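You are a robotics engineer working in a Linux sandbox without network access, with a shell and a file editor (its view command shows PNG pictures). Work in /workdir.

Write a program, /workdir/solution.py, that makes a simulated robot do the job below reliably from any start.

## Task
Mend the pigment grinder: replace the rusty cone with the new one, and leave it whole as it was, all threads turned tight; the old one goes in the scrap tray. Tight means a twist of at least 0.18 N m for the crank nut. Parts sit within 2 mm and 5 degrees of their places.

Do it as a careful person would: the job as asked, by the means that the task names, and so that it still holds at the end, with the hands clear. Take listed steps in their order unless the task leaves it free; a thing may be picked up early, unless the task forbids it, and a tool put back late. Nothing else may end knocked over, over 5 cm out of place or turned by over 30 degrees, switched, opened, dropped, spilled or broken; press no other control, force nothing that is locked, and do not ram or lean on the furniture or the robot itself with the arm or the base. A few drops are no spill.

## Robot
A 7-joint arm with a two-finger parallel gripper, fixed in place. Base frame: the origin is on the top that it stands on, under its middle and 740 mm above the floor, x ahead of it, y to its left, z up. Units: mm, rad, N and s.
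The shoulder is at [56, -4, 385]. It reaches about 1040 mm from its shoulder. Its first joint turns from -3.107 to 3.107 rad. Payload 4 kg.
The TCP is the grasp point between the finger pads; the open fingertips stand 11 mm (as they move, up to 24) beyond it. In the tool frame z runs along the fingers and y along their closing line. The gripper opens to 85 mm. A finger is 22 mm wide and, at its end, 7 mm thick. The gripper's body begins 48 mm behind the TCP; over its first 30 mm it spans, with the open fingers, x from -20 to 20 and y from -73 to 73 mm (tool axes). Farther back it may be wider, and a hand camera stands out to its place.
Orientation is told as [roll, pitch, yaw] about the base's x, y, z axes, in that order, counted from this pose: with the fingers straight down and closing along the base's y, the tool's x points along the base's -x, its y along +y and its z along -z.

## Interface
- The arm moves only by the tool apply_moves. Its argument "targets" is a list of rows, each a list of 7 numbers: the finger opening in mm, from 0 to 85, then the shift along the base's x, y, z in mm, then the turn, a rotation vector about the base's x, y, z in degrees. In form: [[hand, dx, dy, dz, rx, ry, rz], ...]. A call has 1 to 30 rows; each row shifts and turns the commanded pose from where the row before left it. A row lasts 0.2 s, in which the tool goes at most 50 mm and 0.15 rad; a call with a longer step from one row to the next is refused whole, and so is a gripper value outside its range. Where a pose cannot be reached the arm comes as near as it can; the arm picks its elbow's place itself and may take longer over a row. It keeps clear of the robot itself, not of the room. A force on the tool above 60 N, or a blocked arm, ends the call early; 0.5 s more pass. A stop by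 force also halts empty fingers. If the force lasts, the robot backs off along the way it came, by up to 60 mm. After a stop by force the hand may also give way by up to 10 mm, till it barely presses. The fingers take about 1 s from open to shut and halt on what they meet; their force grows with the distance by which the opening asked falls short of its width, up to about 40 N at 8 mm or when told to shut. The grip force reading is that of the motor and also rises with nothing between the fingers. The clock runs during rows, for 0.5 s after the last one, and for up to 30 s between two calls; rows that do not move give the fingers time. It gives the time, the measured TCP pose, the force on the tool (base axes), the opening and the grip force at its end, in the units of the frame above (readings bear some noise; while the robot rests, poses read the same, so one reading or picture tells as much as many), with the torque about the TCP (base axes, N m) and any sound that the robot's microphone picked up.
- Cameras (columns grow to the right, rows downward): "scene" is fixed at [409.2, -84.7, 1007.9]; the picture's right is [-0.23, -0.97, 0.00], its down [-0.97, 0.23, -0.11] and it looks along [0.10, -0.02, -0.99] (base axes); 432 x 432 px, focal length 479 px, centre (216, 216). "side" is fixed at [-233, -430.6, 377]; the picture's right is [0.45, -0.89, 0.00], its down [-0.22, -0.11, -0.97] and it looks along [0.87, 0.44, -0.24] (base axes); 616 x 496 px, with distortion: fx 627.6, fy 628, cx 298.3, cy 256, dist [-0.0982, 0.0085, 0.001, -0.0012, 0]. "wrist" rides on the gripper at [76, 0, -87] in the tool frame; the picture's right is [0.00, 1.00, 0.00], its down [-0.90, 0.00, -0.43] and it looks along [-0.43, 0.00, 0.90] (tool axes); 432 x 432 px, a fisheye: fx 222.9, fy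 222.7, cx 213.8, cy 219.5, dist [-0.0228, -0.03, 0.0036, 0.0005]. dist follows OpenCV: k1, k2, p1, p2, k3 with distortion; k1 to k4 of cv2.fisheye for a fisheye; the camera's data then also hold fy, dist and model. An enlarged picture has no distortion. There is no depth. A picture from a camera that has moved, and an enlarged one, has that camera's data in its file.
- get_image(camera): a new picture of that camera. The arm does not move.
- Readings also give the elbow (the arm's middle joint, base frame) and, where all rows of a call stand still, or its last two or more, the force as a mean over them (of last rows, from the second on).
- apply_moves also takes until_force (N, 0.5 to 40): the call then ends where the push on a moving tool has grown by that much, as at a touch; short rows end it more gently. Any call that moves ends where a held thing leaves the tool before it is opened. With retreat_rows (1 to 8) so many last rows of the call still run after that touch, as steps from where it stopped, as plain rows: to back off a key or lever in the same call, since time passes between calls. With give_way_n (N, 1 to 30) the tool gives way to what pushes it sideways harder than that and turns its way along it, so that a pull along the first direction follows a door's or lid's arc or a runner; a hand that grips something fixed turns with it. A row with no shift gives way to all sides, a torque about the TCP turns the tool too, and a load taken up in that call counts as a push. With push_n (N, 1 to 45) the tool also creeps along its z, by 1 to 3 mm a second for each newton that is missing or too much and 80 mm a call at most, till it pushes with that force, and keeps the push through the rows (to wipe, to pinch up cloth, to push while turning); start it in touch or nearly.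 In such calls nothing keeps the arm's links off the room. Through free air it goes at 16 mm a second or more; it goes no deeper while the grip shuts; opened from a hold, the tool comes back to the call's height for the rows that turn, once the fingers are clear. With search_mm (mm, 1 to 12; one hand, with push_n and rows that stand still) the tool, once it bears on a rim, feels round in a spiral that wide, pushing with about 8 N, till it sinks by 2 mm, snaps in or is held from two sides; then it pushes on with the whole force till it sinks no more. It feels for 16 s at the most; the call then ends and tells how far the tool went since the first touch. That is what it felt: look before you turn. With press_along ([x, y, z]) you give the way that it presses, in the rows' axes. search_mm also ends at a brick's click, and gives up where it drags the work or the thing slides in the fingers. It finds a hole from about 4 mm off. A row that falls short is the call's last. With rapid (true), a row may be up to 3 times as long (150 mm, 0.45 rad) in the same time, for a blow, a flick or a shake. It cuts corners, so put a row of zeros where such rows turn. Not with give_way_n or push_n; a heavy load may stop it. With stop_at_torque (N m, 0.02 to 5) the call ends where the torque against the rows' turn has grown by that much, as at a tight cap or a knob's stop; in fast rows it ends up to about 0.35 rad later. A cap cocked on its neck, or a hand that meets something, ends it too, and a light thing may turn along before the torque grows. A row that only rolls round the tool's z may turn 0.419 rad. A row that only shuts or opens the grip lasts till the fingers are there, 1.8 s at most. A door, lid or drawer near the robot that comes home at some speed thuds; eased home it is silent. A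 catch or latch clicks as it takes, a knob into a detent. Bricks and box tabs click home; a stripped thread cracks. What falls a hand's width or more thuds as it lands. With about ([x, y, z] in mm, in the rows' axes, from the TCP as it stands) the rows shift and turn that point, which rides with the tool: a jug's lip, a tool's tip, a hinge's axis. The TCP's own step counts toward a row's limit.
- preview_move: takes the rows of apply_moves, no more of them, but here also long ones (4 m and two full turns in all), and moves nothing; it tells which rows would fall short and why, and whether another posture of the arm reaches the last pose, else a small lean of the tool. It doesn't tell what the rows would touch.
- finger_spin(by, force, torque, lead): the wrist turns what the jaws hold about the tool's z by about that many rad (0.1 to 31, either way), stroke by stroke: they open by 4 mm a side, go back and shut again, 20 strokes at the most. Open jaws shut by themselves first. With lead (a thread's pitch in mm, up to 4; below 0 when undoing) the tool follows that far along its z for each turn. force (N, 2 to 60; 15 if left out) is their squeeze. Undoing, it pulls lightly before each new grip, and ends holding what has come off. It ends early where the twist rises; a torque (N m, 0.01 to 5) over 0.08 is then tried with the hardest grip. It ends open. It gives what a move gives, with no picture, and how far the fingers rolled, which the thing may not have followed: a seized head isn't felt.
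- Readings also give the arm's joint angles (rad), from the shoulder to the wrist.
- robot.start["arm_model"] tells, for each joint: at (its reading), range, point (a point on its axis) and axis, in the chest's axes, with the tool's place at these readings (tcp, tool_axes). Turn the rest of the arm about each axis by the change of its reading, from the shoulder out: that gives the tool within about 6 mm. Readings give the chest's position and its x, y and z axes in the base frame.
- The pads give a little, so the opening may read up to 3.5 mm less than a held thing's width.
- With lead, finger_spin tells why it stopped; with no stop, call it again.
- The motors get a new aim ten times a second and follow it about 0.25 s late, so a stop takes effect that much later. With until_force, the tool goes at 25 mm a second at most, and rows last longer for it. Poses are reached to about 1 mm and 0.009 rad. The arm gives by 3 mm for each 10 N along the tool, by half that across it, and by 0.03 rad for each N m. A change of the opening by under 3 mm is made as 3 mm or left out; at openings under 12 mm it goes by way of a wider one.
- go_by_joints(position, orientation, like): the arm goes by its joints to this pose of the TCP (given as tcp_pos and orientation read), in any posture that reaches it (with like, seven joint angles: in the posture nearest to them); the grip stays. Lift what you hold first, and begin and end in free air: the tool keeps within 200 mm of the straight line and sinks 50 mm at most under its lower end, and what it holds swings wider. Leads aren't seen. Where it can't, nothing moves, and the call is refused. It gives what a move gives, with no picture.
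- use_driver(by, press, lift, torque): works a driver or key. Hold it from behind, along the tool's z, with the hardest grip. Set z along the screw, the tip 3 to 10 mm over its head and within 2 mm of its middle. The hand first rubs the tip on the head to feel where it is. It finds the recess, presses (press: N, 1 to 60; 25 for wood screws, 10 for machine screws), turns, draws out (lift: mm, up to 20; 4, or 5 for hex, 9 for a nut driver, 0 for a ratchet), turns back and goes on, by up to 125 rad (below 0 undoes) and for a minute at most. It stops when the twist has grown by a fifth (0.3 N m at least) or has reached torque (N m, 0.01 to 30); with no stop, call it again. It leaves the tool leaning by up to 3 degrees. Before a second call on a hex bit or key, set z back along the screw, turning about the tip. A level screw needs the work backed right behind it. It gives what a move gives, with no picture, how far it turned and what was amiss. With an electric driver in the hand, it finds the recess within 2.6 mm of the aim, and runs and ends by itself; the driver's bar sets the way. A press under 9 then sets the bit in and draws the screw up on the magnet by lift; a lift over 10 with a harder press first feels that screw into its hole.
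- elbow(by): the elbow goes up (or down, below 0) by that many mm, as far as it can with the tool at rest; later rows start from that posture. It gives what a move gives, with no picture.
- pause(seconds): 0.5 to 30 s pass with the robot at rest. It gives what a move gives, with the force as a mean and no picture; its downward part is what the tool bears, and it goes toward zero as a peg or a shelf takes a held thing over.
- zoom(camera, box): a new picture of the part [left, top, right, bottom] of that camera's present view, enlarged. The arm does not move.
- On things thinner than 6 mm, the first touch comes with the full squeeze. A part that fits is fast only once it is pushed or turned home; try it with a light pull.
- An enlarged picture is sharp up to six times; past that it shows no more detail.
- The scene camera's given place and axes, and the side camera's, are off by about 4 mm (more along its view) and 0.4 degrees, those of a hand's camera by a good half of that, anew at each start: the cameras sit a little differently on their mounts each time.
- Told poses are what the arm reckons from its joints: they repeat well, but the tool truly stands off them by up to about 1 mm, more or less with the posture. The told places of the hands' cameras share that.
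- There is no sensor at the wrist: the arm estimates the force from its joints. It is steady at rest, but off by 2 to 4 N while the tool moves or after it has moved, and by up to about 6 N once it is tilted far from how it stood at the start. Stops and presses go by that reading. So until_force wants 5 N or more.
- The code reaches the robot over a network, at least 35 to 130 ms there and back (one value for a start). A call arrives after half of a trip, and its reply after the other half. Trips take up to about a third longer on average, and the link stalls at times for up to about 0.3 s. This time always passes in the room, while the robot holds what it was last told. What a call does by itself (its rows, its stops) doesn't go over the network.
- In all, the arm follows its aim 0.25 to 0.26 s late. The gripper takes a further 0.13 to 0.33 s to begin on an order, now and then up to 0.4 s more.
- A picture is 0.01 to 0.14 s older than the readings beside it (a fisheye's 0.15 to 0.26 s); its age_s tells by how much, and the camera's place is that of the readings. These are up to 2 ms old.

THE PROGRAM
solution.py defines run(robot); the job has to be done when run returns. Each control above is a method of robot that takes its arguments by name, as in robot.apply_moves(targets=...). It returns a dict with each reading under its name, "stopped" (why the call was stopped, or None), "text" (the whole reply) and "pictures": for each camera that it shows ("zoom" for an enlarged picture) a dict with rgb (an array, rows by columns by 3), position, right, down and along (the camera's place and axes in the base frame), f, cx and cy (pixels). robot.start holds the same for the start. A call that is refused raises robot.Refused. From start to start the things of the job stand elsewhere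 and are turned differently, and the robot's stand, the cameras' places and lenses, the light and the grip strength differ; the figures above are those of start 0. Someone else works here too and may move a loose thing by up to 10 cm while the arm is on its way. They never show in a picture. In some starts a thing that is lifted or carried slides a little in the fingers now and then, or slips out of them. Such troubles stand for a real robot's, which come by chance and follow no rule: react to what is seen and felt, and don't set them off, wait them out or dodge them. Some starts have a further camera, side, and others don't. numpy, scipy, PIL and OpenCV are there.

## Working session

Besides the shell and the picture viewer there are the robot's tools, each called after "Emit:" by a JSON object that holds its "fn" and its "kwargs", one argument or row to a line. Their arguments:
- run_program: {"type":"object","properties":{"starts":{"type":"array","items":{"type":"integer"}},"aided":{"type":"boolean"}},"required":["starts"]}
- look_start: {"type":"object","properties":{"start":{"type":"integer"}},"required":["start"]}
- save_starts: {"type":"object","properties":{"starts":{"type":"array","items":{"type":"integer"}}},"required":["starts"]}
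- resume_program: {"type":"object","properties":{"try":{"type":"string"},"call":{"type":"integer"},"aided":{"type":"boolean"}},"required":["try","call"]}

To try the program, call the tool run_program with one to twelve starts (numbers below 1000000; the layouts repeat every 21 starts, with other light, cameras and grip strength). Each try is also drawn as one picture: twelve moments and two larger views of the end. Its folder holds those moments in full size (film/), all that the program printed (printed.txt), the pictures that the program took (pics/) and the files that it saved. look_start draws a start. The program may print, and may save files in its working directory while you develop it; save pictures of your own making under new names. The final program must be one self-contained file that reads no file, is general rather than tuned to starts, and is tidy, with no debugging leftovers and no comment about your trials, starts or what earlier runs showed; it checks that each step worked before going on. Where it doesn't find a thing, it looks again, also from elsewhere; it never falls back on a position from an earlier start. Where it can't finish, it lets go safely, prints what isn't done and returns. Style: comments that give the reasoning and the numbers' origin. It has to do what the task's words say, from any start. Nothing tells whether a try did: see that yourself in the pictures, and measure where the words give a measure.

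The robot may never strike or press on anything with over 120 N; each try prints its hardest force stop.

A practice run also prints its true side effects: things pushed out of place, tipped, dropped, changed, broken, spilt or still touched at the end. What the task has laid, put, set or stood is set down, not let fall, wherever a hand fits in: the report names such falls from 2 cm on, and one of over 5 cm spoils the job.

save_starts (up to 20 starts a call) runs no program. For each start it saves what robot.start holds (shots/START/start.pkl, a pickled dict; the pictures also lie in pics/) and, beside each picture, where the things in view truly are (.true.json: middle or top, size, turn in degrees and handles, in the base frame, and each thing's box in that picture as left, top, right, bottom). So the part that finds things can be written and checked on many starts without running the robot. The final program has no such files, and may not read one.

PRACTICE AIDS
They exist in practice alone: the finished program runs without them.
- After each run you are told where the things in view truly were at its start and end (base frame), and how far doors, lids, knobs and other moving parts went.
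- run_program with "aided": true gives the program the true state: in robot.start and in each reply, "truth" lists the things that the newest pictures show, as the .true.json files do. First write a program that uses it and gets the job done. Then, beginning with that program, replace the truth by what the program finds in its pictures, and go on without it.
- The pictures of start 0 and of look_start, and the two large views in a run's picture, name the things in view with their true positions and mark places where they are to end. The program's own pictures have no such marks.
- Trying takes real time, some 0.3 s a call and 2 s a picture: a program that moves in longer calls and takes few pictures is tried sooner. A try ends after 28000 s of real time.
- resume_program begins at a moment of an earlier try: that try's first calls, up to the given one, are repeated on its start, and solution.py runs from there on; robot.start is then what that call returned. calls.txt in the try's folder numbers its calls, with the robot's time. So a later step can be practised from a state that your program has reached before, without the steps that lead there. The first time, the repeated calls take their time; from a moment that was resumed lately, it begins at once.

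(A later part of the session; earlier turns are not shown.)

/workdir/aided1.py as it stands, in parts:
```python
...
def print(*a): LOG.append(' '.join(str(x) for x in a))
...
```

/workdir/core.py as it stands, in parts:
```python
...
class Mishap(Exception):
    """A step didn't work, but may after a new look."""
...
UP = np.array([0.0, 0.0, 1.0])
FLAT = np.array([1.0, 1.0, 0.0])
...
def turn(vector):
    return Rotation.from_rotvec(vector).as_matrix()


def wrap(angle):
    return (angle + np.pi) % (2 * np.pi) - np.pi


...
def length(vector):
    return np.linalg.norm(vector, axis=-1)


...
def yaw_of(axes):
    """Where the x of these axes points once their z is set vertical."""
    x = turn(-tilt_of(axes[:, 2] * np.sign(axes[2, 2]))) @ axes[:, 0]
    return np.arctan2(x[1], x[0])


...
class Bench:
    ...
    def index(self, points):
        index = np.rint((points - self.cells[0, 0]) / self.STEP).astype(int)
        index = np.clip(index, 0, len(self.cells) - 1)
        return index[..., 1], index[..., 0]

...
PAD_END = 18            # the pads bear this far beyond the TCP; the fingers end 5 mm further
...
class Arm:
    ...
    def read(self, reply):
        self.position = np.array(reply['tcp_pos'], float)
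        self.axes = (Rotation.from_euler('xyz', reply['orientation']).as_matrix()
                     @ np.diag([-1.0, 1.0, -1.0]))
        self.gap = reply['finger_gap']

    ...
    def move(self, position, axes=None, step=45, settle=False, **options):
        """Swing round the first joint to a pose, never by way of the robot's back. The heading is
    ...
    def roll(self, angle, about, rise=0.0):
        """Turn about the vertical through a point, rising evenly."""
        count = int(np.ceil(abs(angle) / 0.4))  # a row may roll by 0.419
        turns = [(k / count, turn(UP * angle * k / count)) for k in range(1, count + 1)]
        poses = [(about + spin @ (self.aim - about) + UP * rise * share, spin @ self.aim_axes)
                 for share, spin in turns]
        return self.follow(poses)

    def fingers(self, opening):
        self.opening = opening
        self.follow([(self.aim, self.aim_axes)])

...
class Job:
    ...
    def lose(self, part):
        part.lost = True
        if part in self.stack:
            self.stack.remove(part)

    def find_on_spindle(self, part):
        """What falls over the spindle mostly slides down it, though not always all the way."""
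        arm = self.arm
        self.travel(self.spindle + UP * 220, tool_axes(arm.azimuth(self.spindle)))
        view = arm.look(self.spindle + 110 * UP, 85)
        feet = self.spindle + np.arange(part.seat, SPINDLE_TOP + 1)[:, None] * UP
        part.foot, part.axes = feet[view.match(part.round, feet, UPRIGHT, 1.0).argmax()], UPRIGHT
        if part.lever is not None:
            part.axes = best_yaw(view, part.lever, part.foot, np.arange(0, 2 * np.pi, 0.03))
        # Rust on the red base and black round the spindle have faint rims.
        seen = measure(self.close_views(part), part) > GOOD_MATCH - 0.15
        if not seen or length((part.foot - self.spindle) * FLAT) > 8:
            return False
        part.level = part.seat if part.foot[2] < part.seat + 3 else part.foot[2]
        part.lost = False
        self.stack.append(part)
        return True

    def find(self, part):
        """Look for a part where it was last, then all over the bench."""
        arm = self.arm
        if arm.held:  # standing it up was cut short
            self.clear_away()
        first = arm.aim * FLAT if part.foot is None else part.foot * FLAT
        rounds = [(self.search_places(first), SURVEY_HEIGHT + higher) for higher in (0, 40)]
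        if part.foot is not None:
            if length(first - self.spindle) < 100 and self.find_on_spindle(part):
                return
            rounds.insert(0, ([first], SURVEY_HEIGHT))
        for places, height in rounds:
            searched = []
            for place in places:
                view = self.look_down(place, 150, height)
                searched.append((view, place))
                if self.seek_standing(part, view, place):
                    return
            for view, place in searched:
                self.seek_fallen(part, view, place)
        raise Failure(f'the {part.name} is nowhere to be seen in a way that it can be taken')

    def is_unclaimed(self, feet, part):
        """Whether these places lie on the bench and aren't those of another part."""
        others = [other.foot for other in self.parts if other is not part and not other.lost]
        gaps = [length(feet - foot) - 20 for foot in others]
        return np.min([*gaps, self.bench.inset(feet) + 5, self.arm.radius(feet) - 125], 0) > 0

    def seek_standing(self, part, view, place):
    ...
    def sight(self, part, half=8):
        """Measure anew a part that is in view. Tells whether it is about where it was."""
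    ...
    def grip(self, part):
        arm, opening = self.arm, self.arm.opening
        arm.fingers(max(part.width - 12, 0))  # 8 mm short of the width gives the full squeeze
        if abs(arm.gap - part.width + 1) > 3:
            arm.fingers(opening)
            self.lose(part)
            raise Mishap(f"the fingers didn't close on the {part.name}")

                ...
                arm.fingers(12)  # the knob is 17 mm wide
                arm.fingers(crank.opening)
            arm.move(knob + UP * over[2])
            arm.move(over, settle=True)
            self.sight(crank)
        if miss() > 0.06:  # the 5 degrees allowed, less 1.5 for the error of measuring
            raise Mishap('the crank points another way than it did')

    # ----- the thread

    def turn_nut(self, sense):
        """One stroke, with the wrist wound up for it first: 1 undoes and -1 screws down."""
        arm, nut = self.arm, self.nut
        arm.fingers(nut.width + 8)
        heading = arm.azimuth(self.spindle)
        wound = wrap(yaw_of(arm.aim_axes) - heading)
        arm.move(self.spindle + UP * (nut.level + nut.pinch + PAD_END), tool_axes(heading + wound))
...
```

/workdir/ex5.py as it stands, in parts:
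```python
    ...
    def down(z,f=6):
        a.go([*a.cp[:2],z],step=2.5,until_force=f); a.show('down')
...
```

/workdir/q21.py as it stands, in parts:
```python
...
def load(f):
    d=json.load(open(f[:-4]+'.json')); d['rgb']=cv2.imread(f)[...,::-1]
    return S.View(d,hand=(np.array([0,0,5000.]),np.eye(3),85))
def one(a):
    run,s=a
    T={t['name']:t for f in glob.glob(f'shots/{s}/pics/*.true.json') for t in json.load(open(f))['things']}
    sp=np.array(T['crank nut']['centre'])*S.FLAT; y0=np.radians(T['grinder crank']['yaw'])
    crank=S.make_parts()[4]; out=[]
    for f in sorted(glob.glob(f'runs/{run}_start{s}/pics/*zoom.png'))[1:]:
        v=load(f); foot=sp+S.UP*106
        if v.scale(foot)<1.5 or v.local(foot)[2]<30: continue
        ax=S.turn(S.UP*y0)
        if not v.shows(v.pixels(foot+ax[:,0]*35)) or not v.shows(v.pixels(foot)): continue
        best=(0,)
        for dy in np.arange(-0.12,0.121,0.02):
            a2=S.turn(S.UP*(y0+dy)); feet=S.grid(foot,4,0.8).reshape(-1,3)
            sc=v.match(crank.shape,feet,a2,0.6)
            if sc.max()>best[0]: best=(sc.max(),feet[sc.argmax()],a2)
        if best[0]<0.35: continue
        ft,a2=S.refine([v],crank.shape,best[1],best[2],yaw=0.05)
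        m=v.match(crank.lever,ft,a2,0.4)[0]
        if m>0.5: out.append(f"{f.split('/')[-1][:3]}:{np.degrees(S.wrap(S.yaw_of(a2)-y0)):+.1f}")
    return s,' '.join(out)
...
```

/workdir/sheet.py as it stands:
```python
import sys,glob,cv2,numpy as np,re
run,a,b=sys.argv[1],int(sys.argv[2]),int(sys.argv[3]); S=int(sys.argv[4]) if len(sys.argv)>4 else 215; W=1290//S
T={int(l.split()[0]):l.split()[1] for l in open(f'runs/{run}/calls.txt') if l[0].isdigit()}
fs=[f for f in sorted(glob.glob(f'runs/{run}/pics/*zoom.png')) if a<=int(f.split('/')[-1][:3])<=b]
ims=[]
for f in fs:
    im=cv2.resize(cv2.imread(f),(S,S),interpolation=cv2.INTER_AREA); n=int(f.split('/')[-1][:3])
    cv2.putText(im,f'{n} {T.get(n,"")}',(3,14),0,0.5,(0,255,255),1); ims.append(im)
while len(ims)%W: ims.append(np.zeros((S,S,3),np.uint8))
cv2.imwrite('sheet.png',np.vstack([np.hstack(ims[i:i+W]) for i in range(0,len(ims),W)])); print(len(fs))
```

Emit:
{"fn": "run_program", "kwargs": {
  "starts": [98,99,100,101,102,103,104,105,106,107,108,109]
}}

```text
start 98: the program ran to its end; ended at 644 s after 398 calls; force stops 0; side effects: none; picture: runs/058_start98/film.png
truly, at the start (base frame, mm): pigment grinder middle [413.0, -104.0, 65.0], turned 26.0 degrees; new cone middle [215.0, -47.0, 25.0], turned 16.0 degrees; grinder hopper middle [413.0, -104.0, 68.0], turned 26.0 degrees; hopper cover middle [413.0, -104.0, 95.0], turned 26.0 degrees; grinder crank middle [439.0, -91.0, 121.0], turned 26.0 degrees; crank nut middle [413.0, -104.0, 128.0], turned 26.0 degrees; scrap top [598.0, -62.0, 4.0], turned 13.0 degrees; grinder leaflet middle [412.0, 131.0, 133.0], turned 0.0 degrees; scrap tray middle [598.0, -62.0, 13.0], turned 13.0 degrees; spares board middle [215.0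, -47.0, 9.0], turned 16.0 degrees
truly, at the end (base frame, mm): pigment grinder middle [413.0, -103.0, 65.0], turned 26.0 degrees; new cone middle [412.0, -103.0, 63.0], turned 7.0 degrees; grinder hopper middle [413.0, -104.0, 68.0], turned 11.0 degrees; hopper cover middle [413.0, -103.0, 95.0], turned 26.0 degrees; grinder crank middle [439.0, -90.0, 121.0], turned 27.0 degrees; crank nut middle [413.0, -103.0, 128.0], turned 131.0 degrees; rusty cone middle [598.0, -63.0, 21.0], turned 34.0 degrees; scrap top [598.0, -62.0, 4.0], turned 13.0 degrees; grinder leaflet middle [412.0, 131.0, 133.0], turned 0.0 degrees; scrap tray middle [598.0, -62.0, 13.0], turned 13.0 degrees; spares board middle [215.0, -46.0, 9.0], turned 16.0 degrees; letter r block middle [150.0, -182.0, 12.0], turned -14.0 degrees
truly, parts that move: white flat box right back ear turns from 90 (shut) to 0 (open) degrees: 0 at the start, 0 to 0 on the way, 0 at the end; white flat box right side turns from 90 (shut) to 0 (open) degrees: 0 at the start, 0 to 0 on the way, 0 at the end; white flat box back wall turns from 90 (shut) to 0 (open) degrees: -0 at the start, -0 to -0 on the way, -0 at the end; white flat box right lid wing turns from 90 (shut) to 0 (open) degrees: 0 at the start, 0 to 0 on the way, 0 at the end; white flat box lid turns from 90 (shut) to 0 (open) degrees: 0 at the start, 0 to 0 on the way, 0 at the end; white flat box lid flap turns from 90 (shut) to 0 (open) degrees: 0 at the start, 0 to 0 on the way, 0 at the end

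start 99: the program ran to its end; ended at 611 s after 376 calls; force stops 0; side effects: none; picture: runs/058_start99/film.png
truly, at the start (base frame, mm): pigment grinder middle [432.0, -17.0, 65.0], turned -4.0 degrees; new cone middle [245.0, 53.0, 25.0], turned 6.0 degrees; grinder hopper middle [432.0, -17.0, 68.0], turned -4.0 degrees; hopper cover middle [432.0, -17.0, 95.0], turned -4.0 degrees; grinder crank middle [461.0, -19.0, 121.0], turned -4.0 degrees; crank nut middle [432.0, -17.0, 128.0], turned -4.0 degrees; scrap top [614.0, 41.0, 4.0], turned -6.0 degrees; grinder leaflet middle [410.0, 232.0, 133.0], turned 0.0 degrees; scrap tray middle [614.0, 41.0, 13.0], turned -6.0 degrees
truly, at the end (base frame, mm): pigment grinder middle [432.0, -17.0, 65.0], turned -4.0 degrees; new cone middle [433.0, -17.0, 63.0], turned -13.0 degrees; grinder hopper middle [433.0, -17.0, 68.0], turned -5.0 degrees; hopper cover middle [432.0, -17.0, 95.0], turned -6.0 degrees; grinder crank middle [461.0, -18.0, 121.0], turned -2.0 degrees; crank nut middle [432.0, -17.0, 128.0], turned 96.0 degrees; rusty cone middle [614.0, 41.0, 21.0], turned 2.0 degrees; scrap top [614.0, 41.0, 4.0], turned -6.0 degrees; grinder leaflet middle [410.0, 232.0, 133.0], turned 0.0 degrees; scrap tray middle [614.0, 41.0, 13.0], turned -6.0 degrees; spares board middle [201.0, 39.0, 9.0], turned -14.0 degrees; letter r block middle [150.0, -82.0, 12.0], turned -14.0 degrees
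truly, parts that move: white flat box right back ear turns from 90 (shut) to 0 (open) degrees: 0 at the start, 0 to 0 on the way, 0 at the end; white flat box right side turns from 90 (shut) to 0 (open) degrees: 0 at the start, 0 to 0 on the way, 0 at the end; white flat box right lid wing turns from 90 (shut) to 0 (open) degrees: 0 at the start, 0 to 0 on the way, 0 at the end

start 100: the program ran to its end; ended at 618 s after 379 calls; force stops 0; side effects: none; picture: runs/058_start100/film.png
truly, at the start (base frame, mm): pigment grinder middle [154.0, 556.0, 65.0], turned 74.0 degrees; new cone middle [159.0, 231.0, 25.0], turned 121.0 degrees; grinder hopper middle [154.0, 556.0, 68.0], turned 74.0 degrees; hopper cover middle [154.0, 556.0, 95.0], turned 74.0 degrees; grinder crank middle [162.0, 585.0, 121.0], turned 74.0 degrees; crank nut middle [154.0, 556.0, 128.0], turned 74.0 degrees; scrap top [152.0, 721.0, 4.0], turned 98.0 degrees; grinder leaflet middle [-29.0, 483.0, 133.0], turned 91.0 degrees; etching paper middle [-270.0, 310.0, 110.0], its own corners [[-195.0, 405.0, 110.0], [-345.0, 405.0, 110.0], [-345.0, 215.0, 110.0], [-195.0, 215.0, 110.0]], 100% lying open; etching paper middle [-460.0, 310.0, 110.0], its own corners [[-385.0, 405.0, 110.0], [-535.0, 405.0, 110.0], [-535.0, 215.0, 110.0], [-385.0, 215.0, 110.0]], 100% lying open
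truly, at the end (base frame, mm): pigment grinder middle [154.0, 556.0, 65.0], turned 74.0 degrees; new cone middle [154.0, 556.0, 63.0], turned 135.0 degrees; grinder hopper middle [154.0, 556.0, 68.0], turned 73.0 degrees; hopper cover middle [154.0, 557.0, 95.0], turned 73.0 degrees; grinder crank middle [162.0, 584.0, 121.0], turned 73.0 degrees; crank nut middle [154.0, 556.0, 128.0], turned 178.0 degrees; rusty cone middle [151.0, 717.0, 21.0], turned 74.0 degrees; scrap top [152.0, 721.0, 4.0], turned 98.0 degrees; grinder leaflet middle [-29.0, 483.0, 133.0], turned 91.0 degrees; scrap tray middle [152.0, 721.0, 13.0], turned 98.0 degrees; spares board middle [159.0, 230.0, 9.0], turned 121.0 degrees; letter r block middle [282.0, 200.0, 12.0], turned 76.0 degrees

start 101: the program ran to its end; ended at 618 s after 393 calls; force stops 0; side effects: none; picture: runs/058_start101/film.png
truly, at the start (base frame, mm): pigment grinder middle [536.0, -108.0, 65.0], turned 29.0 degrees; new cone middle [261.0, -25.0, 22.0], turned -87.0 degrees; grinder hopper middle [536.0, -108.0, 68.0], turned 29.0 degrees; hopper cover middle [536.0, -108.0, 95.0], turned 29.0 degrees; grinder crank middle [562.0, -93.0, 121.0], turned 29.0 degrees; crank nut middle [536.0, -108.0, 128.0], turned 29.0 degrees; scrap top [685.0, -50.0, 4.0], turned -6.0 degrees; letter r block middle [200.0, -182.0, 12.0], turned -14.0 degrees
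truly, at the end (base frame, mm): pigment grinder middle [536.0, -108.0, 65.0], turned 29.0 degrees; new cone middle [536.0, -108.0, 63.0], turned -92.0 degrees; grinder hopper middle [536.0, -107.0, 68.0], turned -99.0 degrees; hopper cover middle [536.0, -107.0, 95.0], turned 28.0 degrees; grinder crank middle [561.0, -93.0, 121.0], turned 31.0 degrees; crank nut middle [536.0, -108.0, 128.0], turned 127.0 degrees; rusty cone middle [686.0, -51.0, 21.0], turned 38.0 degrees; scrap top [686.0, -50.0, 4.0], turned -6.0 degrees; scrap tray middle [686.0, -50.0, 13.0], turned -6.0 degrees; grinder leaflet middle [388.0, 130.0, 133.0], turned 1.0 degrees; letter r block middle [200.0, -182.0, 12.0], turned -14.0 degrees; spares board middle [210.0, -35.0, 9.0], turned 6.0 degrees
truly, parts that move: white flat box right side turns from 90 (shut) to 0 (open) degrees: 0 at the start, 0 to 0 on the way, 0 at the end; white flat box right front ear turns from 90 (shut) to 0 (open) degrees: -0 at the start, -0 to -0 on the way, -0 at the end; watercolour tin lid turns from 0 (shut) to 112 (open) degrees: 112 at the start, 112 to 112 on the way, 112 at the end

start 102: the program ran to its end; ended at 599 s after 377 calls; force stops 0; side effects: none; picture: runs/058_start102/film.png
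truly, at the start (base frame, mm): pigment grinder middle [434.0, -77.0, 65.0], turned 47.0 degrees; new cone middle [302.0, -12.0, 25.0], turned 44.0 degrees; grinder hopper middle [434.0, -77.0, 68.0], turned 47.0 degrees; hopper cover middle [434.0, -77.0, 95.0], turned 47.0 degrees; grinder crank middle [454.0, -56.0, 121.0], turned 47.0 degrees; crank nut middle [434.0, -77.0, 128.0], turned 47.0 degrees; scrap top [716.0, 11.0, 4.0], turned -6.0 degrees
truly, at the end (base frame, mm): pigment grinder middle [434.0, -77.0, 65.0], turned 47.0 degrees; new cone middle [434.0, -78.0, 63.0], turned 34.0 degrees; grinder hopper middle [434.0, -78.0, 68.0], turned 46.0 degrees; hopper cover middle [434.0, -77.0, 95.0], turned 49.0 degrees; grinder crank middle [453.0, -55.0, 121.0], turned 48.0 degrees; crank nut middle [434.0, -77.0, 128.0], turned 152.0 degrees; rusty cone middle [717.0, 11.0, 21.0], turned 61.0 degrees; scrap top [716.0, 11.0, 4.0], turned -6.0 degrees; spares board middle [264.0, -11.0, 9.0], turned -11.0 degrees; grinder leaflet middle [399.0, 181.0, 133.0], turned 2.0 degrees; letter r block middle [200.0, -132.0, 12.0], turned -14.0 degrees; scrap tray middle [716.0, 11.0, 13.0], turned -6.0 degrees
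truly, parts that move: white flat box right side turns from 90 (shut) to 0 (open) degrees: 0 at the start, 0 to 0 on the way, 0 at the end; white flat box right back ear turns from 90 (shut) to 0 (open) degrees: 0 at the start, 0 to 0 on the way, 0 at the end; white flat box right front ear turns from 90 (shut) to 0 (open) degrees: -0 at the start, -0 to -0 on the way, -0 at the end; white flat box right lid wing turns from 90 (shut) to 0 (open) degrees: 0 at the start, 0 to 0 on the way, 0 at the end; watercolour tin lid turns from 0 (shut) to 112 (open) degrees: 112 at the start, 112 to 112 on the way, 112 at the end

start 103: the program ran to its end; ended at 653 s after 382 calls; force stops 0; side effects: none; picture: runs/058_start103/film.png
truly, at the start (base frame, mm): pigment grinder middle [233.0, 488.0, 65.0], turned 117.0 degrees; new cone middle [154.0, 235.0, 25.0], turned 110.0 degrees; grinder hopper middle [233.0, 488.0, 68.0], turned 117.0 degrees; hopper cover middle [233.0, 488.0, 95.0], turned 117.0 degrees; grinder crank middle [219.0, 514.0, 121.0], turned 117.0 degrees; crank nut middle [233.0, 488.0, 128.0], turned 117.0 degrees; scrap top [159.0, 662.0, 4.0], turned 72.0 degrees; letter r block middle [282.0, 200.0, 12.0], turned 76.0 degrees
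truly, at the end (base frame, mm): pigment grinder middle [233.0, 488.0, 65.0], turned 117.0 degrees; new cone middle [233.0, 487.0, 63.0], turned 112.0 degrees; grinder hopper middle [233.0, 488.0, 68.0], turned 117.0 degrees; hopper cover middle [232.0, 488.0, 95.0], turned 117.0 degrees; grinder crank middle [218.0, 513.0, 121.0], turned 121.0 degrees; crank nut middle [233.0, 488.0, 128.0], turned -141.0 degrees; rusty cone middle [159.0, 662.0, 21.0], turned 128.0 degrees; scrap top [159.0, 662.0, 4.0], turned 72.0 degrees; scrap tray middle [159.0, 662.0, 13.0], turned 72.0 degrees; grinder leaflet middle [-32.0, 442.0, 133.0], turned 90.0 degrees; spares board middle [154.0, 235.0, 9.0], turned 110.0 degrees; letter r block middle [282.0, 200.0, 12.0], turned 76.0 degrees

start 104: the program ran to its end; ended at 636 s after 392 calls; force stops 0; side effects: none; picture: runs/058_start104/film.png
truly, at the start (base frame, mm): pigment grinder middle [344.0, -92.0, 65.0], turned 64.0 degrees; new cone middle [197.0, -54.0, 25.0], turned -122.0 degrees; grinder hopper middle [344.0, -92.0, 68.0], turned 64.0 degrees; hopper cover middle [344.0, -92.0, 95.0], turned 64.0 degrees; grinder crank middle [357.0, -65.0, 121.0], turned 64.0 degrees; crank nut middle [344.0, -92.0, 128.0], turned 64.0 degrees; scrap top [619.0, -56.0, 4.0], turned -15.0 degrees; scrap tray middle [619.0, -56.0, 13.0], turned -15.0 degrees; grinder leaflet middle [360.0, 132.0, 133.0], turned 0.0 degrees
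truly, at the end (base frame, mm): pigment grinder middle [344.0, -92.0, 65.0], turned 64.0 degrees; new cone middle [345.0, -92.0, 63.0], turned -120.0 degrees; grinder hopper middle [345.0, -92.0, 68.0], turned 63.0 degrees; hopper cover middle [344.0, -92.0, 95.0], turned 62.0 degrees; grinder crank middle [357.0, -66.0, 121.0], turned 65.0 degrees; crank nut middle [344.0, -92.0, 128.0], turned 166.0 degrees; rusty cone middle [619.0, -56.0, 21.0], turned 75.0 degrees; scrap top [619.0, -56.0, 4.0], turned -15.0 degrees; grinder leaflet middle [360.0, 132.0, 133.0], turned 0.0 degrees; spares board middle [160.0, -30.0, 9.0], turned 0.0 degrees; letter r block middle [100.0, -182.0, 12.0], turned -14.0 degrees; scrap tray middle [619.0, -56.0, 13.0], turned -15.0 degrees
truly, parts that move: white flat box right side turns from 90 (shut) to 0 (open) degrees: 0 at the start, 0 to 0 on the way, 0 at the end; white flat box right back ear turns from 90 (shut) to 0 (open) degrees: 0 at the start, 0 to 0 on the way, 0 at the end; white flat box right lid wing turns from 90 (shut) to 0 (open) degrees: 0 at the start, 0 to 0 on the way, 0 at the end

start 105: the program ran to its end; ended at 620 s after 380 calls; force stops 0; side effects: none; picture: runs/058_start105/film.png
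truly, at the start (base frame, mm): pigment grinder middle [435.0, -20.0, 65.0], turned -11.0 degrees; new cone middle [213.0, -12.0, 25.0], turned -17.0 degrees; grinder hopper middle [435.0, -20.0, 68.0], turned -11.0 degrees; hopper cover middle [435.0, -20.0, 95.0], turned -11.0 degrees; grinder crank middle [464.0, -25.0, 121.0], turned -11.0 degrees; crank nut middle [435.0, -20.0, 128.0], turned -11.0 degrees; scrap top [736.0, -11.0, 4.0], turned 7.0 degrees; grinder leaflet middle [450.0, 181.0, 133.0], turned -1.0 degrees; etching paper middle [310.0, 420.0, 110.0], its own corners [[405.0, 345.0, 110.0], [405.0, 495.0, 110.0], [215.0, 495.0, 110.0], [215.0, 345.0, 110.0]], 100% lying open
truly, at the end (base frame, mm): pigment grinder middle [435.0, -20.0, 65.0], turned -11.0 degrees; new cone middle [435.0, -20.0, 63.0], turned -24.0 degrees; grinder hopper middle [436.0, -20.0, 68.0], turned -11.0 degrees; hopper cover middle [436.0, -20.0, 95.0], turned -12.0 degrees; grinder crank middle [464.0, -24.0, 121.0], turned -9.0 degrees; crank nut middle [435.0, -20.0, 128.0], turned 86.0 degrees; rusty cone middle [736.0, -11.0, 21.0], turned -9.0 degrees; scrap top [736.0, -11.0, 4.0], turned 7.0 degrees; grinder leaflet middle [450.0, 181.0, 133.0], turned -1.0 degrees; spares board middle [213.0, -12.0, 9.0], turned -17.0 degrees; letter r block middle [200.0, -132.0, 12.0], turned -14.0 degrees; scrap tray middle [736.0, -11.0, 13.0], turned 7.0 degrees
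truly, parts that move: white flat box right side turns from 90 (shut) to 0 (open) degrees: 0 at the start, 0 to 0 on the way, 0 at the end; watercolour tin lid turns from 0 (shut) to 112 (open) degrees: 112 at the start, 112 to 112 on the way, 112 at the end

start 106: the program ran to its end; ended at 666 s after 419 calls; force stops 0; side effects: none; picture: runs/058_start106/film.png
truly, at the start (base frame, mm): pigment grinder middle [459.0, -146.0, 65.0], turned 31.0 degrees; new cone middle [226.0, -43.0, 25.0], turned 154.0 degrees; grinder hopper middle [459.0, -146.0, 68.0], turned 31.0 degrees; hopper cover middle [459.0, -146.0, 95.0], turned 31.0 degrees; grinder crank middle [484.0, -131.0, 121.0], turned 31.0 degrees; crank nut middle [459.0, -146.0, 128.0], turned 31.0 degrees; scrap top [666.0, -54.0, 4.0], turned 8.0 degrees; grinder leaflet middle [423.0, 132.0, 133.0], turned 0.0 degrees; etching paper middle [260.0, 370.0, 110.0], its own corners [[355.0, 295.0, 110.0], [355.0, 445.0, 110.0], [165.0, 445.0, 110.0], [165.0, 295.0, 110.0]], 100% lying open
truly, at the end (base frame, mm): pigment grinder middle [460.0, -146.0, 65.0], turned 31.0 degrees; new cone middle [460.0, -146.0, 63.0], turned 138.0 degrees; grinder hopper middle [460.0, -146.0, 68.0], turned 35.0 degrees; hopper cover middle [459.0, -146.0, 95.0], turned 32.0 degrees; grinder crank middle [484.0, -131.0, 121.0], turned 32.0 degrees; crank nut middle [460.0, -146.0, 128.0], turned 111.0 degrees; rusty cone middle [665.0, -52.0, 21.0], turned 62.0 degrees; scrap top [666.0, -54.0, 4.0], turned 8.0 degrees; grinder leaflet middle [423.0, 132.0, 133.0], turned 0.0 degrees; scrap tray middle [666.0, -54.0, 13.0], turned 8.0 degrees; letter r block middle [150.0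, -182.0, 12.0], turned -14.0 degrees; spares board middle [184.0, -34.0, 9.0], turned 12.0 degrees
truly, parts that move: white flat box right back ear turns from 90 (shut) to 0 (open) degrees: 0 at the start, 0 to 0 on the way, 0 at the end; white flat box right lid wing turns from 90 (shut) to 0 (open) degrees: 0 at the start, 0 to 0 on the way, 0 at the end; white flat box right side turns from 90 (shut) to 0 (open) degrees: 0 at the start, 0 to 0 on the way, 0 at the end; white flat box right front ear turns from 90 (shut) to 0 (open) degrees: -0 at the start, -0 to -0 on the way, -0 at the end; watercolour tin lid turns from 0 (shut) to 112 (open) degrees: 112 at the start, 112 to 112 on the way, 112 at the end

start 107: the program ran to its end; ended at 611 s after 376 calls; force stops 0; side effects: none; picture: runs/058_start107/film.png
truly, at the start (base frame, mm): pigment grinder middle [236.0, 490.0, 65.0], turned 128.0 degrees; new cone middle [153.0, 269.0, 23.0], turned 107.0 degrees; grinder hopper middle [236.0, 490.0, 68.0], turned 128.0 degrees; hopper cover middle [236.0, 490.0, 95.0], turned 128.0 degrees; grinder crank middle [218.0, 513.0, 121.0], turned 128.0 degrees; crank nut middle [236.0, 490.0, 128.0], turned 128.0 degrees; scrap top [149.0, 738.0, 4.0], turned 88.0 degrees; grinder leaflet middle [-32.0, 460.0, 133.0], turned 90.0 degrees; letter r block middle [282.0, 200.0, 12.0], turned 76.0 degrees; spares board middle [124.0, 223.0, 9.0], turned 86.0 degrees
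truly, at the end (base frame, mm): pigment grinder middle [235.0, 490.0, 65.0], turned 128.0 degrees; new cone middle [235.0, 490.0, 63.0], turned 104.0 degrees; grinder hopper middle [235.0, 490.0, 68.0], turned 127.0 degrees; hopper cover middle [235.0, 490.0, 95.0], turned 129.0 degrees; grinder crank middle [216.0, 511.0, 121.0], turned 132.0 degrees; crank nut middle [235.0, 490.0, 128.0], turned 176.0 degrees; rusty cone middle [149.0, 734.0, 21.0], turned 151.0 degrees; scrap top [149.0, 738.0, 4.0], turned 88.0 degrees; grinder leaflet middle [-32.0, 460.0, 133.0], turned 90.0 degrees; letter r block middle [282.0, 200.0, 12.0], turned 76.0 degrees; scrap tray middle [149.0, 738.0, 13.0], turned 88.0 degrees; spares board middle [124.0, 223.0, 9.0], turned 86.0 degrees
truly, parts that move: white flat box right back ear turns from 90 (shut) to 0 (open) degrees: 0 at the start, 0 to 0 on the way, 0 at the end; white flat box right side turns from 90 (shut) to 0 (open) degrees: 0 at the start, 0 to 0 on the way, 0 at the end; white flat box right lid wing turns from 90 (shut) to 0 (open) degrees: 0 at the start, 0 to 0 on the way, 0 at the end; white flat box right front ear turns from 90 (shut) to 0 (open) degrees: -0 at the start, -0 to -0 on the way, -0 at the end; watercolour tin lid turns from 0 (shut) to 112 (open) degrees: 112 at the start, 112 to 112 on the way, 112 at the end

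start 108: the program ran to its end; ended at 647 s after 391 calls; force stops 0; side effects: none; picture: runs/058_start108/film.png
truly, at the start (base frame, mm): pigment grinder middle [466.0, -44.0, 65.0], turned 47.0 degrees; new cone middle [296.0, -29.0, 22.0], turned 173.0 degrees; grinder hopper middle [466.0, -44.0, 68.0], turned 47.0 degrees; hopper cover middle [466.0, -44.0, 95.0], turned 47.0 degrees; grinder crank middle [486.0, -23.0, 121.0], turned 47.0 degrees; crank nut middle [466.0, -44.0, 128.0], turned 47.0 degrees; scrap top [707.0, -1.0, 4.0], turned -4.0 degrees
truly, at the end (base frame, mm): pigment grinder middle [466.0, -44.0, 65.0], turned 47.0 degrees; new cone middle [466.0, -44.0, 63.0], turned 175.0 degrees; grinder hopper middle [466.0, -45.0, 68.0], turned 49.0 degrees; hopper cover middle [466.0, -44.0, 95.0], turned 48.0 degrees; grinder crank middle [485.0, -22.0, 121.0], turned 49.0 degrees; crank nut middle [466.0, -44.0, 128.0], turned 179.0 degrees; rusty cone middle [707.0, -1.0, 21.0], turned 57.0 degrees; scrap top [707.0, -1.0, 4.0], turned -4.0 degrees; grinder leaflet middle [466.0, 179.0, 133.0], turned 0.0 degrees; spares board middle [240.0, 8.0, 9.0], turned 4.0 degrees; scrap tray middle [707.0, -1.0, 13.0], turned -4.0 degrees; letter r block middle [200.0, -132.0, 12.0], turned -14.0 degrees
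truly, parts that move: white flat box right back ear turns from 90 (shut) to 0 (open) degrees: 0 at the start, 0 to 0 on the way, 0 at the end; white flat box right side turns from 90 (shut) to 0 (open) degrees: 0 at the start, 0 to 0 on the way, 0 at the end; white flat box right front ear turns from 90 (shut) to 0 (open) degrees: -0 at the start, -0 to -0 on the way, -0 at the end; watercolour tin lid turns from 0 (shut) to 112 (open) degrees: 112 at the start, 112 to 112 on the way, 112 at the end

start 109: the program ran to its end; ended at 611 s after 381 calls; force stops 0; side effects: none; picture: runs/058_start109/film.png
truly, at the start (base frame, mm): pigment grinder middle [467.0, -96.0, 65.0], turned 20.0 degrees; new cone middle [255.0, -72.0, 22.0], turned -33.0 degrees; grinder hopper middle [467.0, -96.0, 68.0], turned 20.0 degrees; hopper cover middle [467.0, -96.0, 95.0], turned 20.0 degrees; grinder crank middle [494.0, -86.0, 121.0], turned 20.0 degrees; crank nut middle [467.0, -96.0, 128.0], turned 20.0 degrees; scrap top [664.0, -57.0, 4.0], turned -18.0 degrees; letter r block middle [150.0, -182.0, 12.0], turned -14.0 degrees
truly, at the end (base frame, mm): pigment grinder middle [467.0, -96.0, 65.0], turned 20.0 degrees; new cone middle [466.0, -96.0, 63.0], turned -25.0 degrees; grinder hopper middle [467.0, -96.0, 68.0], turned 20.0 degrees; hopper cover middle [466.0, -96.0, 95.0], turned 20.0 degrees; grinder crank middle [494.0, -85.0, 121.0], turned 22.0 degrees; crank nut middle [467.0, -96.0, 128.0], turned 121.0 degrees; rusty cone middle [663.0, -58.0, 21.0], turned 28.0 degrees; scrap top [664.0, -57.0, 4.0], turned -18.0 degrees; grinder leaflet middle [410.0, 132.0, 133.0], turned 0.0 degrees; scrap tray middle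 [664.0, -57.0, 13.0], turned -18.0 degrees; spares board middle [195.0, -52.0, 9.0], turned 10.0 degrees; letter r block middle [150.0, -182.0, 12.0], turned -14.0 degrees
```

```bash
cd /workdir; python - <<'E'
s=open('q21.py').read()
s=s.replace("""    T={t['name']:t for f in glob.glob(f'shots/{s}/pics/*.true.json') for t in json.load(open(f))['things']}
""","""    G={98:(413,-104,26),99:(432,-17,-4),100:(154,556,74),101:(536,-108,29),102:(434,-77,47),103:(233,488,117),104:(344,-92,64),105:(435,-20,-11),106:(459,-146,31),107:(236,490,128),108:(466,-44,47),109:(467,-96,20)}[s]
    T={'crank nut':{'centre':[*G[:2],0]},'grinder crank':{'yaw':G[2]}}
""")
open('q22.py','w').write(s)
E
time python q22.py 058 98 109; python sheet.py 058_start107 300 500 215
```

```text
98 007:+0.6 009:-0.4 012:+0.4 025:+1.1 133:-0.3 136:+0.1 139:+0.7 357:-0.4 365:+1.4 368:+0.2 380:+1.9 442:+1.8
99 007:-0.7 009:-0.1 012:-0.4 021:+0.1 025:-0.7 135:-0.7 138:-0.2 140:+0.3 142:+0.3 145:+0.4 335:-1.0 343:+1.4 346:+1.4
100 007:-0.8 009:-0.3 012:-0.2 017:-3.6 025:-0.4 136:+0.2 139:+0.0 141:-0.4 144:-0.6 146:-0.5 338:-1.6 346:-0.5 349:+0.2
101 007:+2.3 009:+0.0 012:+0.2 014:+1.9 017:-1.8 025:+1.9 135:+0.2 138:+0.5 141:+1.0 143:+0.5 145:+1.0 353:+1.2 360:+1.2 363:+1.2 376:+2.8
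102 007:+0.7 009:-0.6 012:+0.4 017:+3.0 025:+0.9 131:-0.4 134:+0.7 137:+0.7 139:+0.4 141:+0.2 333:-0.2 340:+2.0 344:+1.5 356:+1.9 419:+1.1 421:+0.0
103 007:-0.8 009:-0.6 012:-1.0 014:+0.6 017:-0.4 025:-0.8 134:-0.2 138:+0.5 140:-0.2 142:-0.2 144:+0.1 339:+2.1 346:+3.1 350:+2.8 362:+4.2 426:+4.7 428:+2.7
104 007:+0.3 009:-2.0 012:-0.8 017:-2.1 025:-0.8 035:+0.7 132:-1.3 135:-0.8 142:+0.6 351:+2.0 358:-0.0 362:+0.5 374:+1.1
105 007:+0.7 009:+1.7 012:+0.8 025:+0.9 135:+0.9 138:+0.1 140:+0.1 143:+0.1 339:+1.5 347:+1.0 350:+2.0 363:+3.5
106 007:+1.0 009:-0.5 012:+0.7 025:+0.8 139:+1.6 381:-0.2 388:+1.3 391:+1.4 404:+2.2
107 007:+0.5 009:-1.6 011:-0.8 024:+0.3 132:-1.4 343:+2.7 356:+3.4
108 007:-0.7 009:-1.1 012:-0.5 017:+0.4 025:-1.2 132:-0.2 138:+1.1 346:+1.5 361:+1.2 373:+3.0
109 007:+0.6 009:+0.4 012:+0.1 017:-0.8 025:+0.6 135:-0.2 139:+0.1 141:+0.1 143:+0.2 145:+1.2 340:-0.4 347:+1.6 351:+1.5 363:+2.9 426:+4.0 428:+0.8
19
real	1m9.948s
user	2m5.202s
sys	0m9.083s
```

View /workdir/sheet.png

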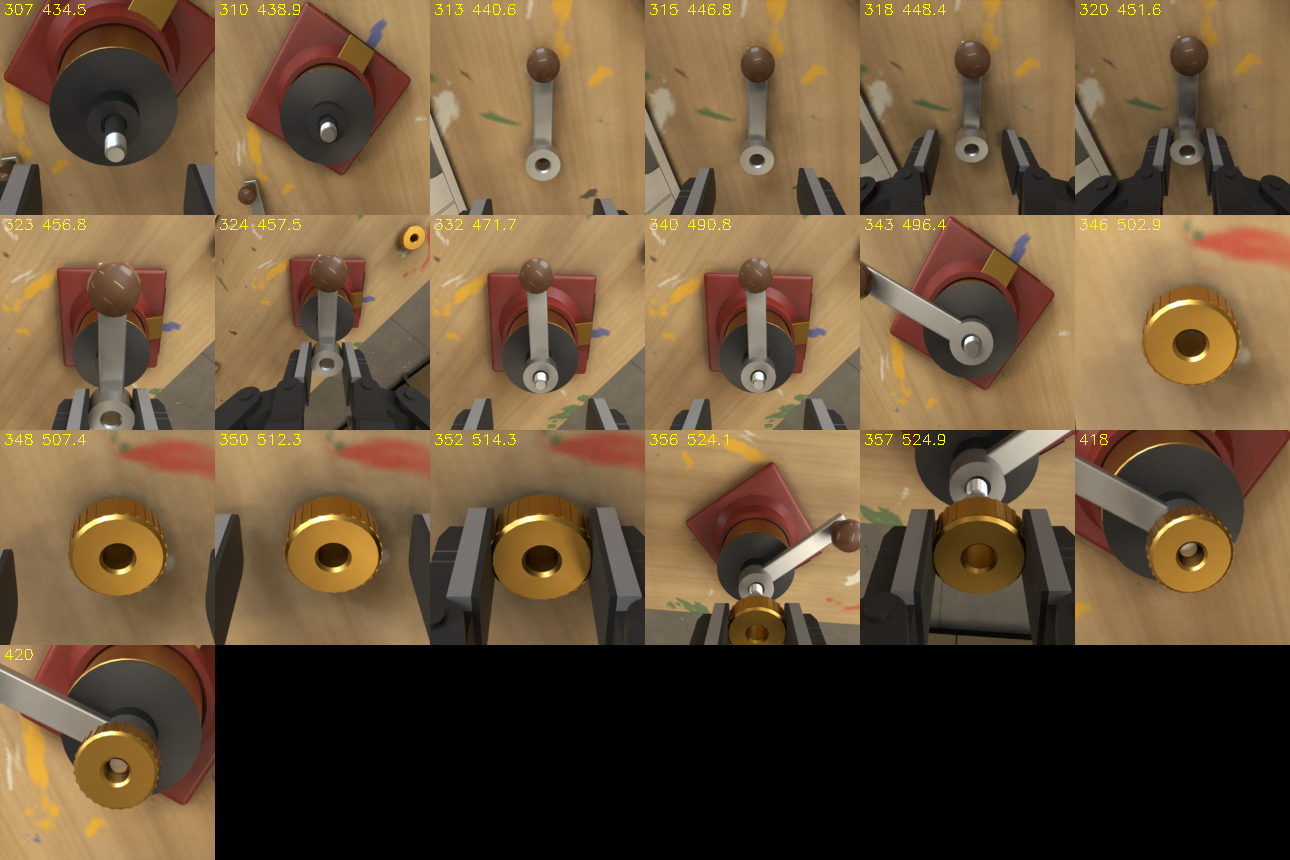

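```bash
cd /workdir; python - <<'E'
import re,glob,numpy as np
e=[]
for f in glob.glob('runs/0[2345]*/log.txt'):
    on=False
    for l in open(f):
        if '> fit crank' in l: on=True
        elif '> screw_on' in l: on=False
        m=re.search(r'sight crank True \S+ (\S+) \[\S+ \S+ 106.0\] R\(.*y(\S+)\).*tyaw (\S+)',l)
        if m and (on or '056' in f): e.append((float(m[2])-float(m[3])+180)%360-180)
e=np.array(e); print(len(e),e.mean().round(2),e.std().round(2),np.sort(e).round(1))
E
python - <<'E'
s=open('/workdir/core_v8.py').read()
old=s[s.index("        part.level = part.seat\n        part.foot, part.axes = self.spindle + UP * part.seat"):s.index("    # ----- the thread")]
new='''        part.level = part.seat
        self.check_seat(part)
        if part is self.crank:
            self.point_crank()

    def check_seat(self, part):
        part.foot, part.axes = self.spindle + UP * part.seat, turn(UP * yaw_of(part.axes))
        if not self.sight(part) or length((part.foot - self.spindle) * FLAT) > 2.5:
            self.lose(part)
            raise Mishap(f"the {part.name} doesn't sit in its place")

    def point_crank(self):
        """The round hub can roll in the fingers on its way down. It is turned back on its seat."""
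        arm, crank = self.arm, self.crank
        over, hub = arm.aim, crank.foot + UP * (crank.pinch + PAD_END)

        def miss():
            return wrap(crank.home - yaw_of(crank.axes))

        for _ in range(3):
            if abs(miss()) < 0.018:  # one degree, about as much as a picture tells
                return
            if arm.move(hub, step=5, until_force=12):
                self.grip(crank)
                arm.roll(miss(), self.spindle)
                crank.axes = turn(UP * crank.home)
                arm.fingers(crank.opening)
            arm.move(over, settle=True)
            self.check_seat(crank)
        if abs(miss()) > 0.045:  # half of the 5 degrees allowed
            raise Mishap('the crank points another way than it did')

'''
print(old)
open('/workdir/core.py','w').write(s.replace(old,new))
E
cp core.py core_v10.py; awk 'length>100' core.py | wc -l; python -c "import core"
```

```text
44 0.06 0.62 [-1.1 -1.1 -1.1 -0.9 -0.7 -0.6 -0.6 -0.5 -0.5 -0.5 -0.5 -0.5 -0.4 -0.3
 -0.3 -0.3 -0.2 -0.1 -0.1  0.   0.   0.1  0.1  0.1  0.1  0.2  0.3  0.3
  0.3  0.4  0.4  0.5  0.5  0.6  0.6  0.7  0.7  0.7  0.8  0.9  1.   1.1
  1.2  1.2]
        part.level = part.seat
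        part.foot, part.axes = self.spindle + UP * part.seat, turn(UP * yaw_of(part.axes))
        if not self.sight(part) or length((part.foot - self.spindle) * FLAT) > 2.5:
            self.lose(part)
            raise Mishap(f"the {part.name} doesn't sit in its place")
        turned = abs(wrap(yaw_of(part.axes) - part.home))
        if part is self.crank and turned > 0.045:  # half of the 5 degrees allowed
            raise Mishap('the crank points another way than it did')


0
```

```bash
cd /workdir; python - <<'E'
s=open('core.py').read()
old="        over, hub = arm.aim, crank.foot + UP * (crank.pinch + PAD_END)\n"
new="        over, hub = arm.aim, crank.foot + UP * crank.pinch - arm.aim_axes[:, 2] * PAD_END\n"
assert s.count(old)==1
open('core.py','w').write(s.replace(old,new))
E
cp core.py core_v10.py; cp core.py solution.py; python -c "import solution; print('ok')"; python -m pyflakes solution.py 2>&1 | head; diff core_v8.py solution.py
```

```text
ok
python3.13: No module named pyflakes
1543a1544,1548
>         self.check_seat(part)
>         if part is self.crank:
>             self.point_crank()
> 
>     def check_seat(self, part):
1548,1549c1553,1572
<         turned = abs(wrap(yaw_of(part.axes) - part.home))
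<         if part is self.crank and turned > 0.045:  # half of the 5 degrees allowed
---
> 
>     def point_crank(self):
>         """The round hub can roll in the fingers on its way down. It is turned back on its seat."""
>         arm, crank = self.arm, self.crank
>         over, hub = arm.aim, crank.foot + UP * crank.pinch - arm.aim_axes[:, 2] * PAD_END
> 
>         def miss():
>             return wrap(crank.home - yaw_of(crank.axes))
> 
>         for _ in range(3):
>             if abs(miss()) < 0.018:  # one degree, about as much as a picture tells
>                 return
>             if arm.move(hub, step=5, until_force=12):
>                 self.grip(crank)
>                 arm.roll(miss(), self.spindle)
>                 crank.axes = turn(UP * crank.home)
>                 arm.fingers(crank.opening)
>             arm.move(over, settle=True)
>             self.check_seat(crank)
>         if abs(miss()) > 0.045:  # half of the 5 degrees allowed
```

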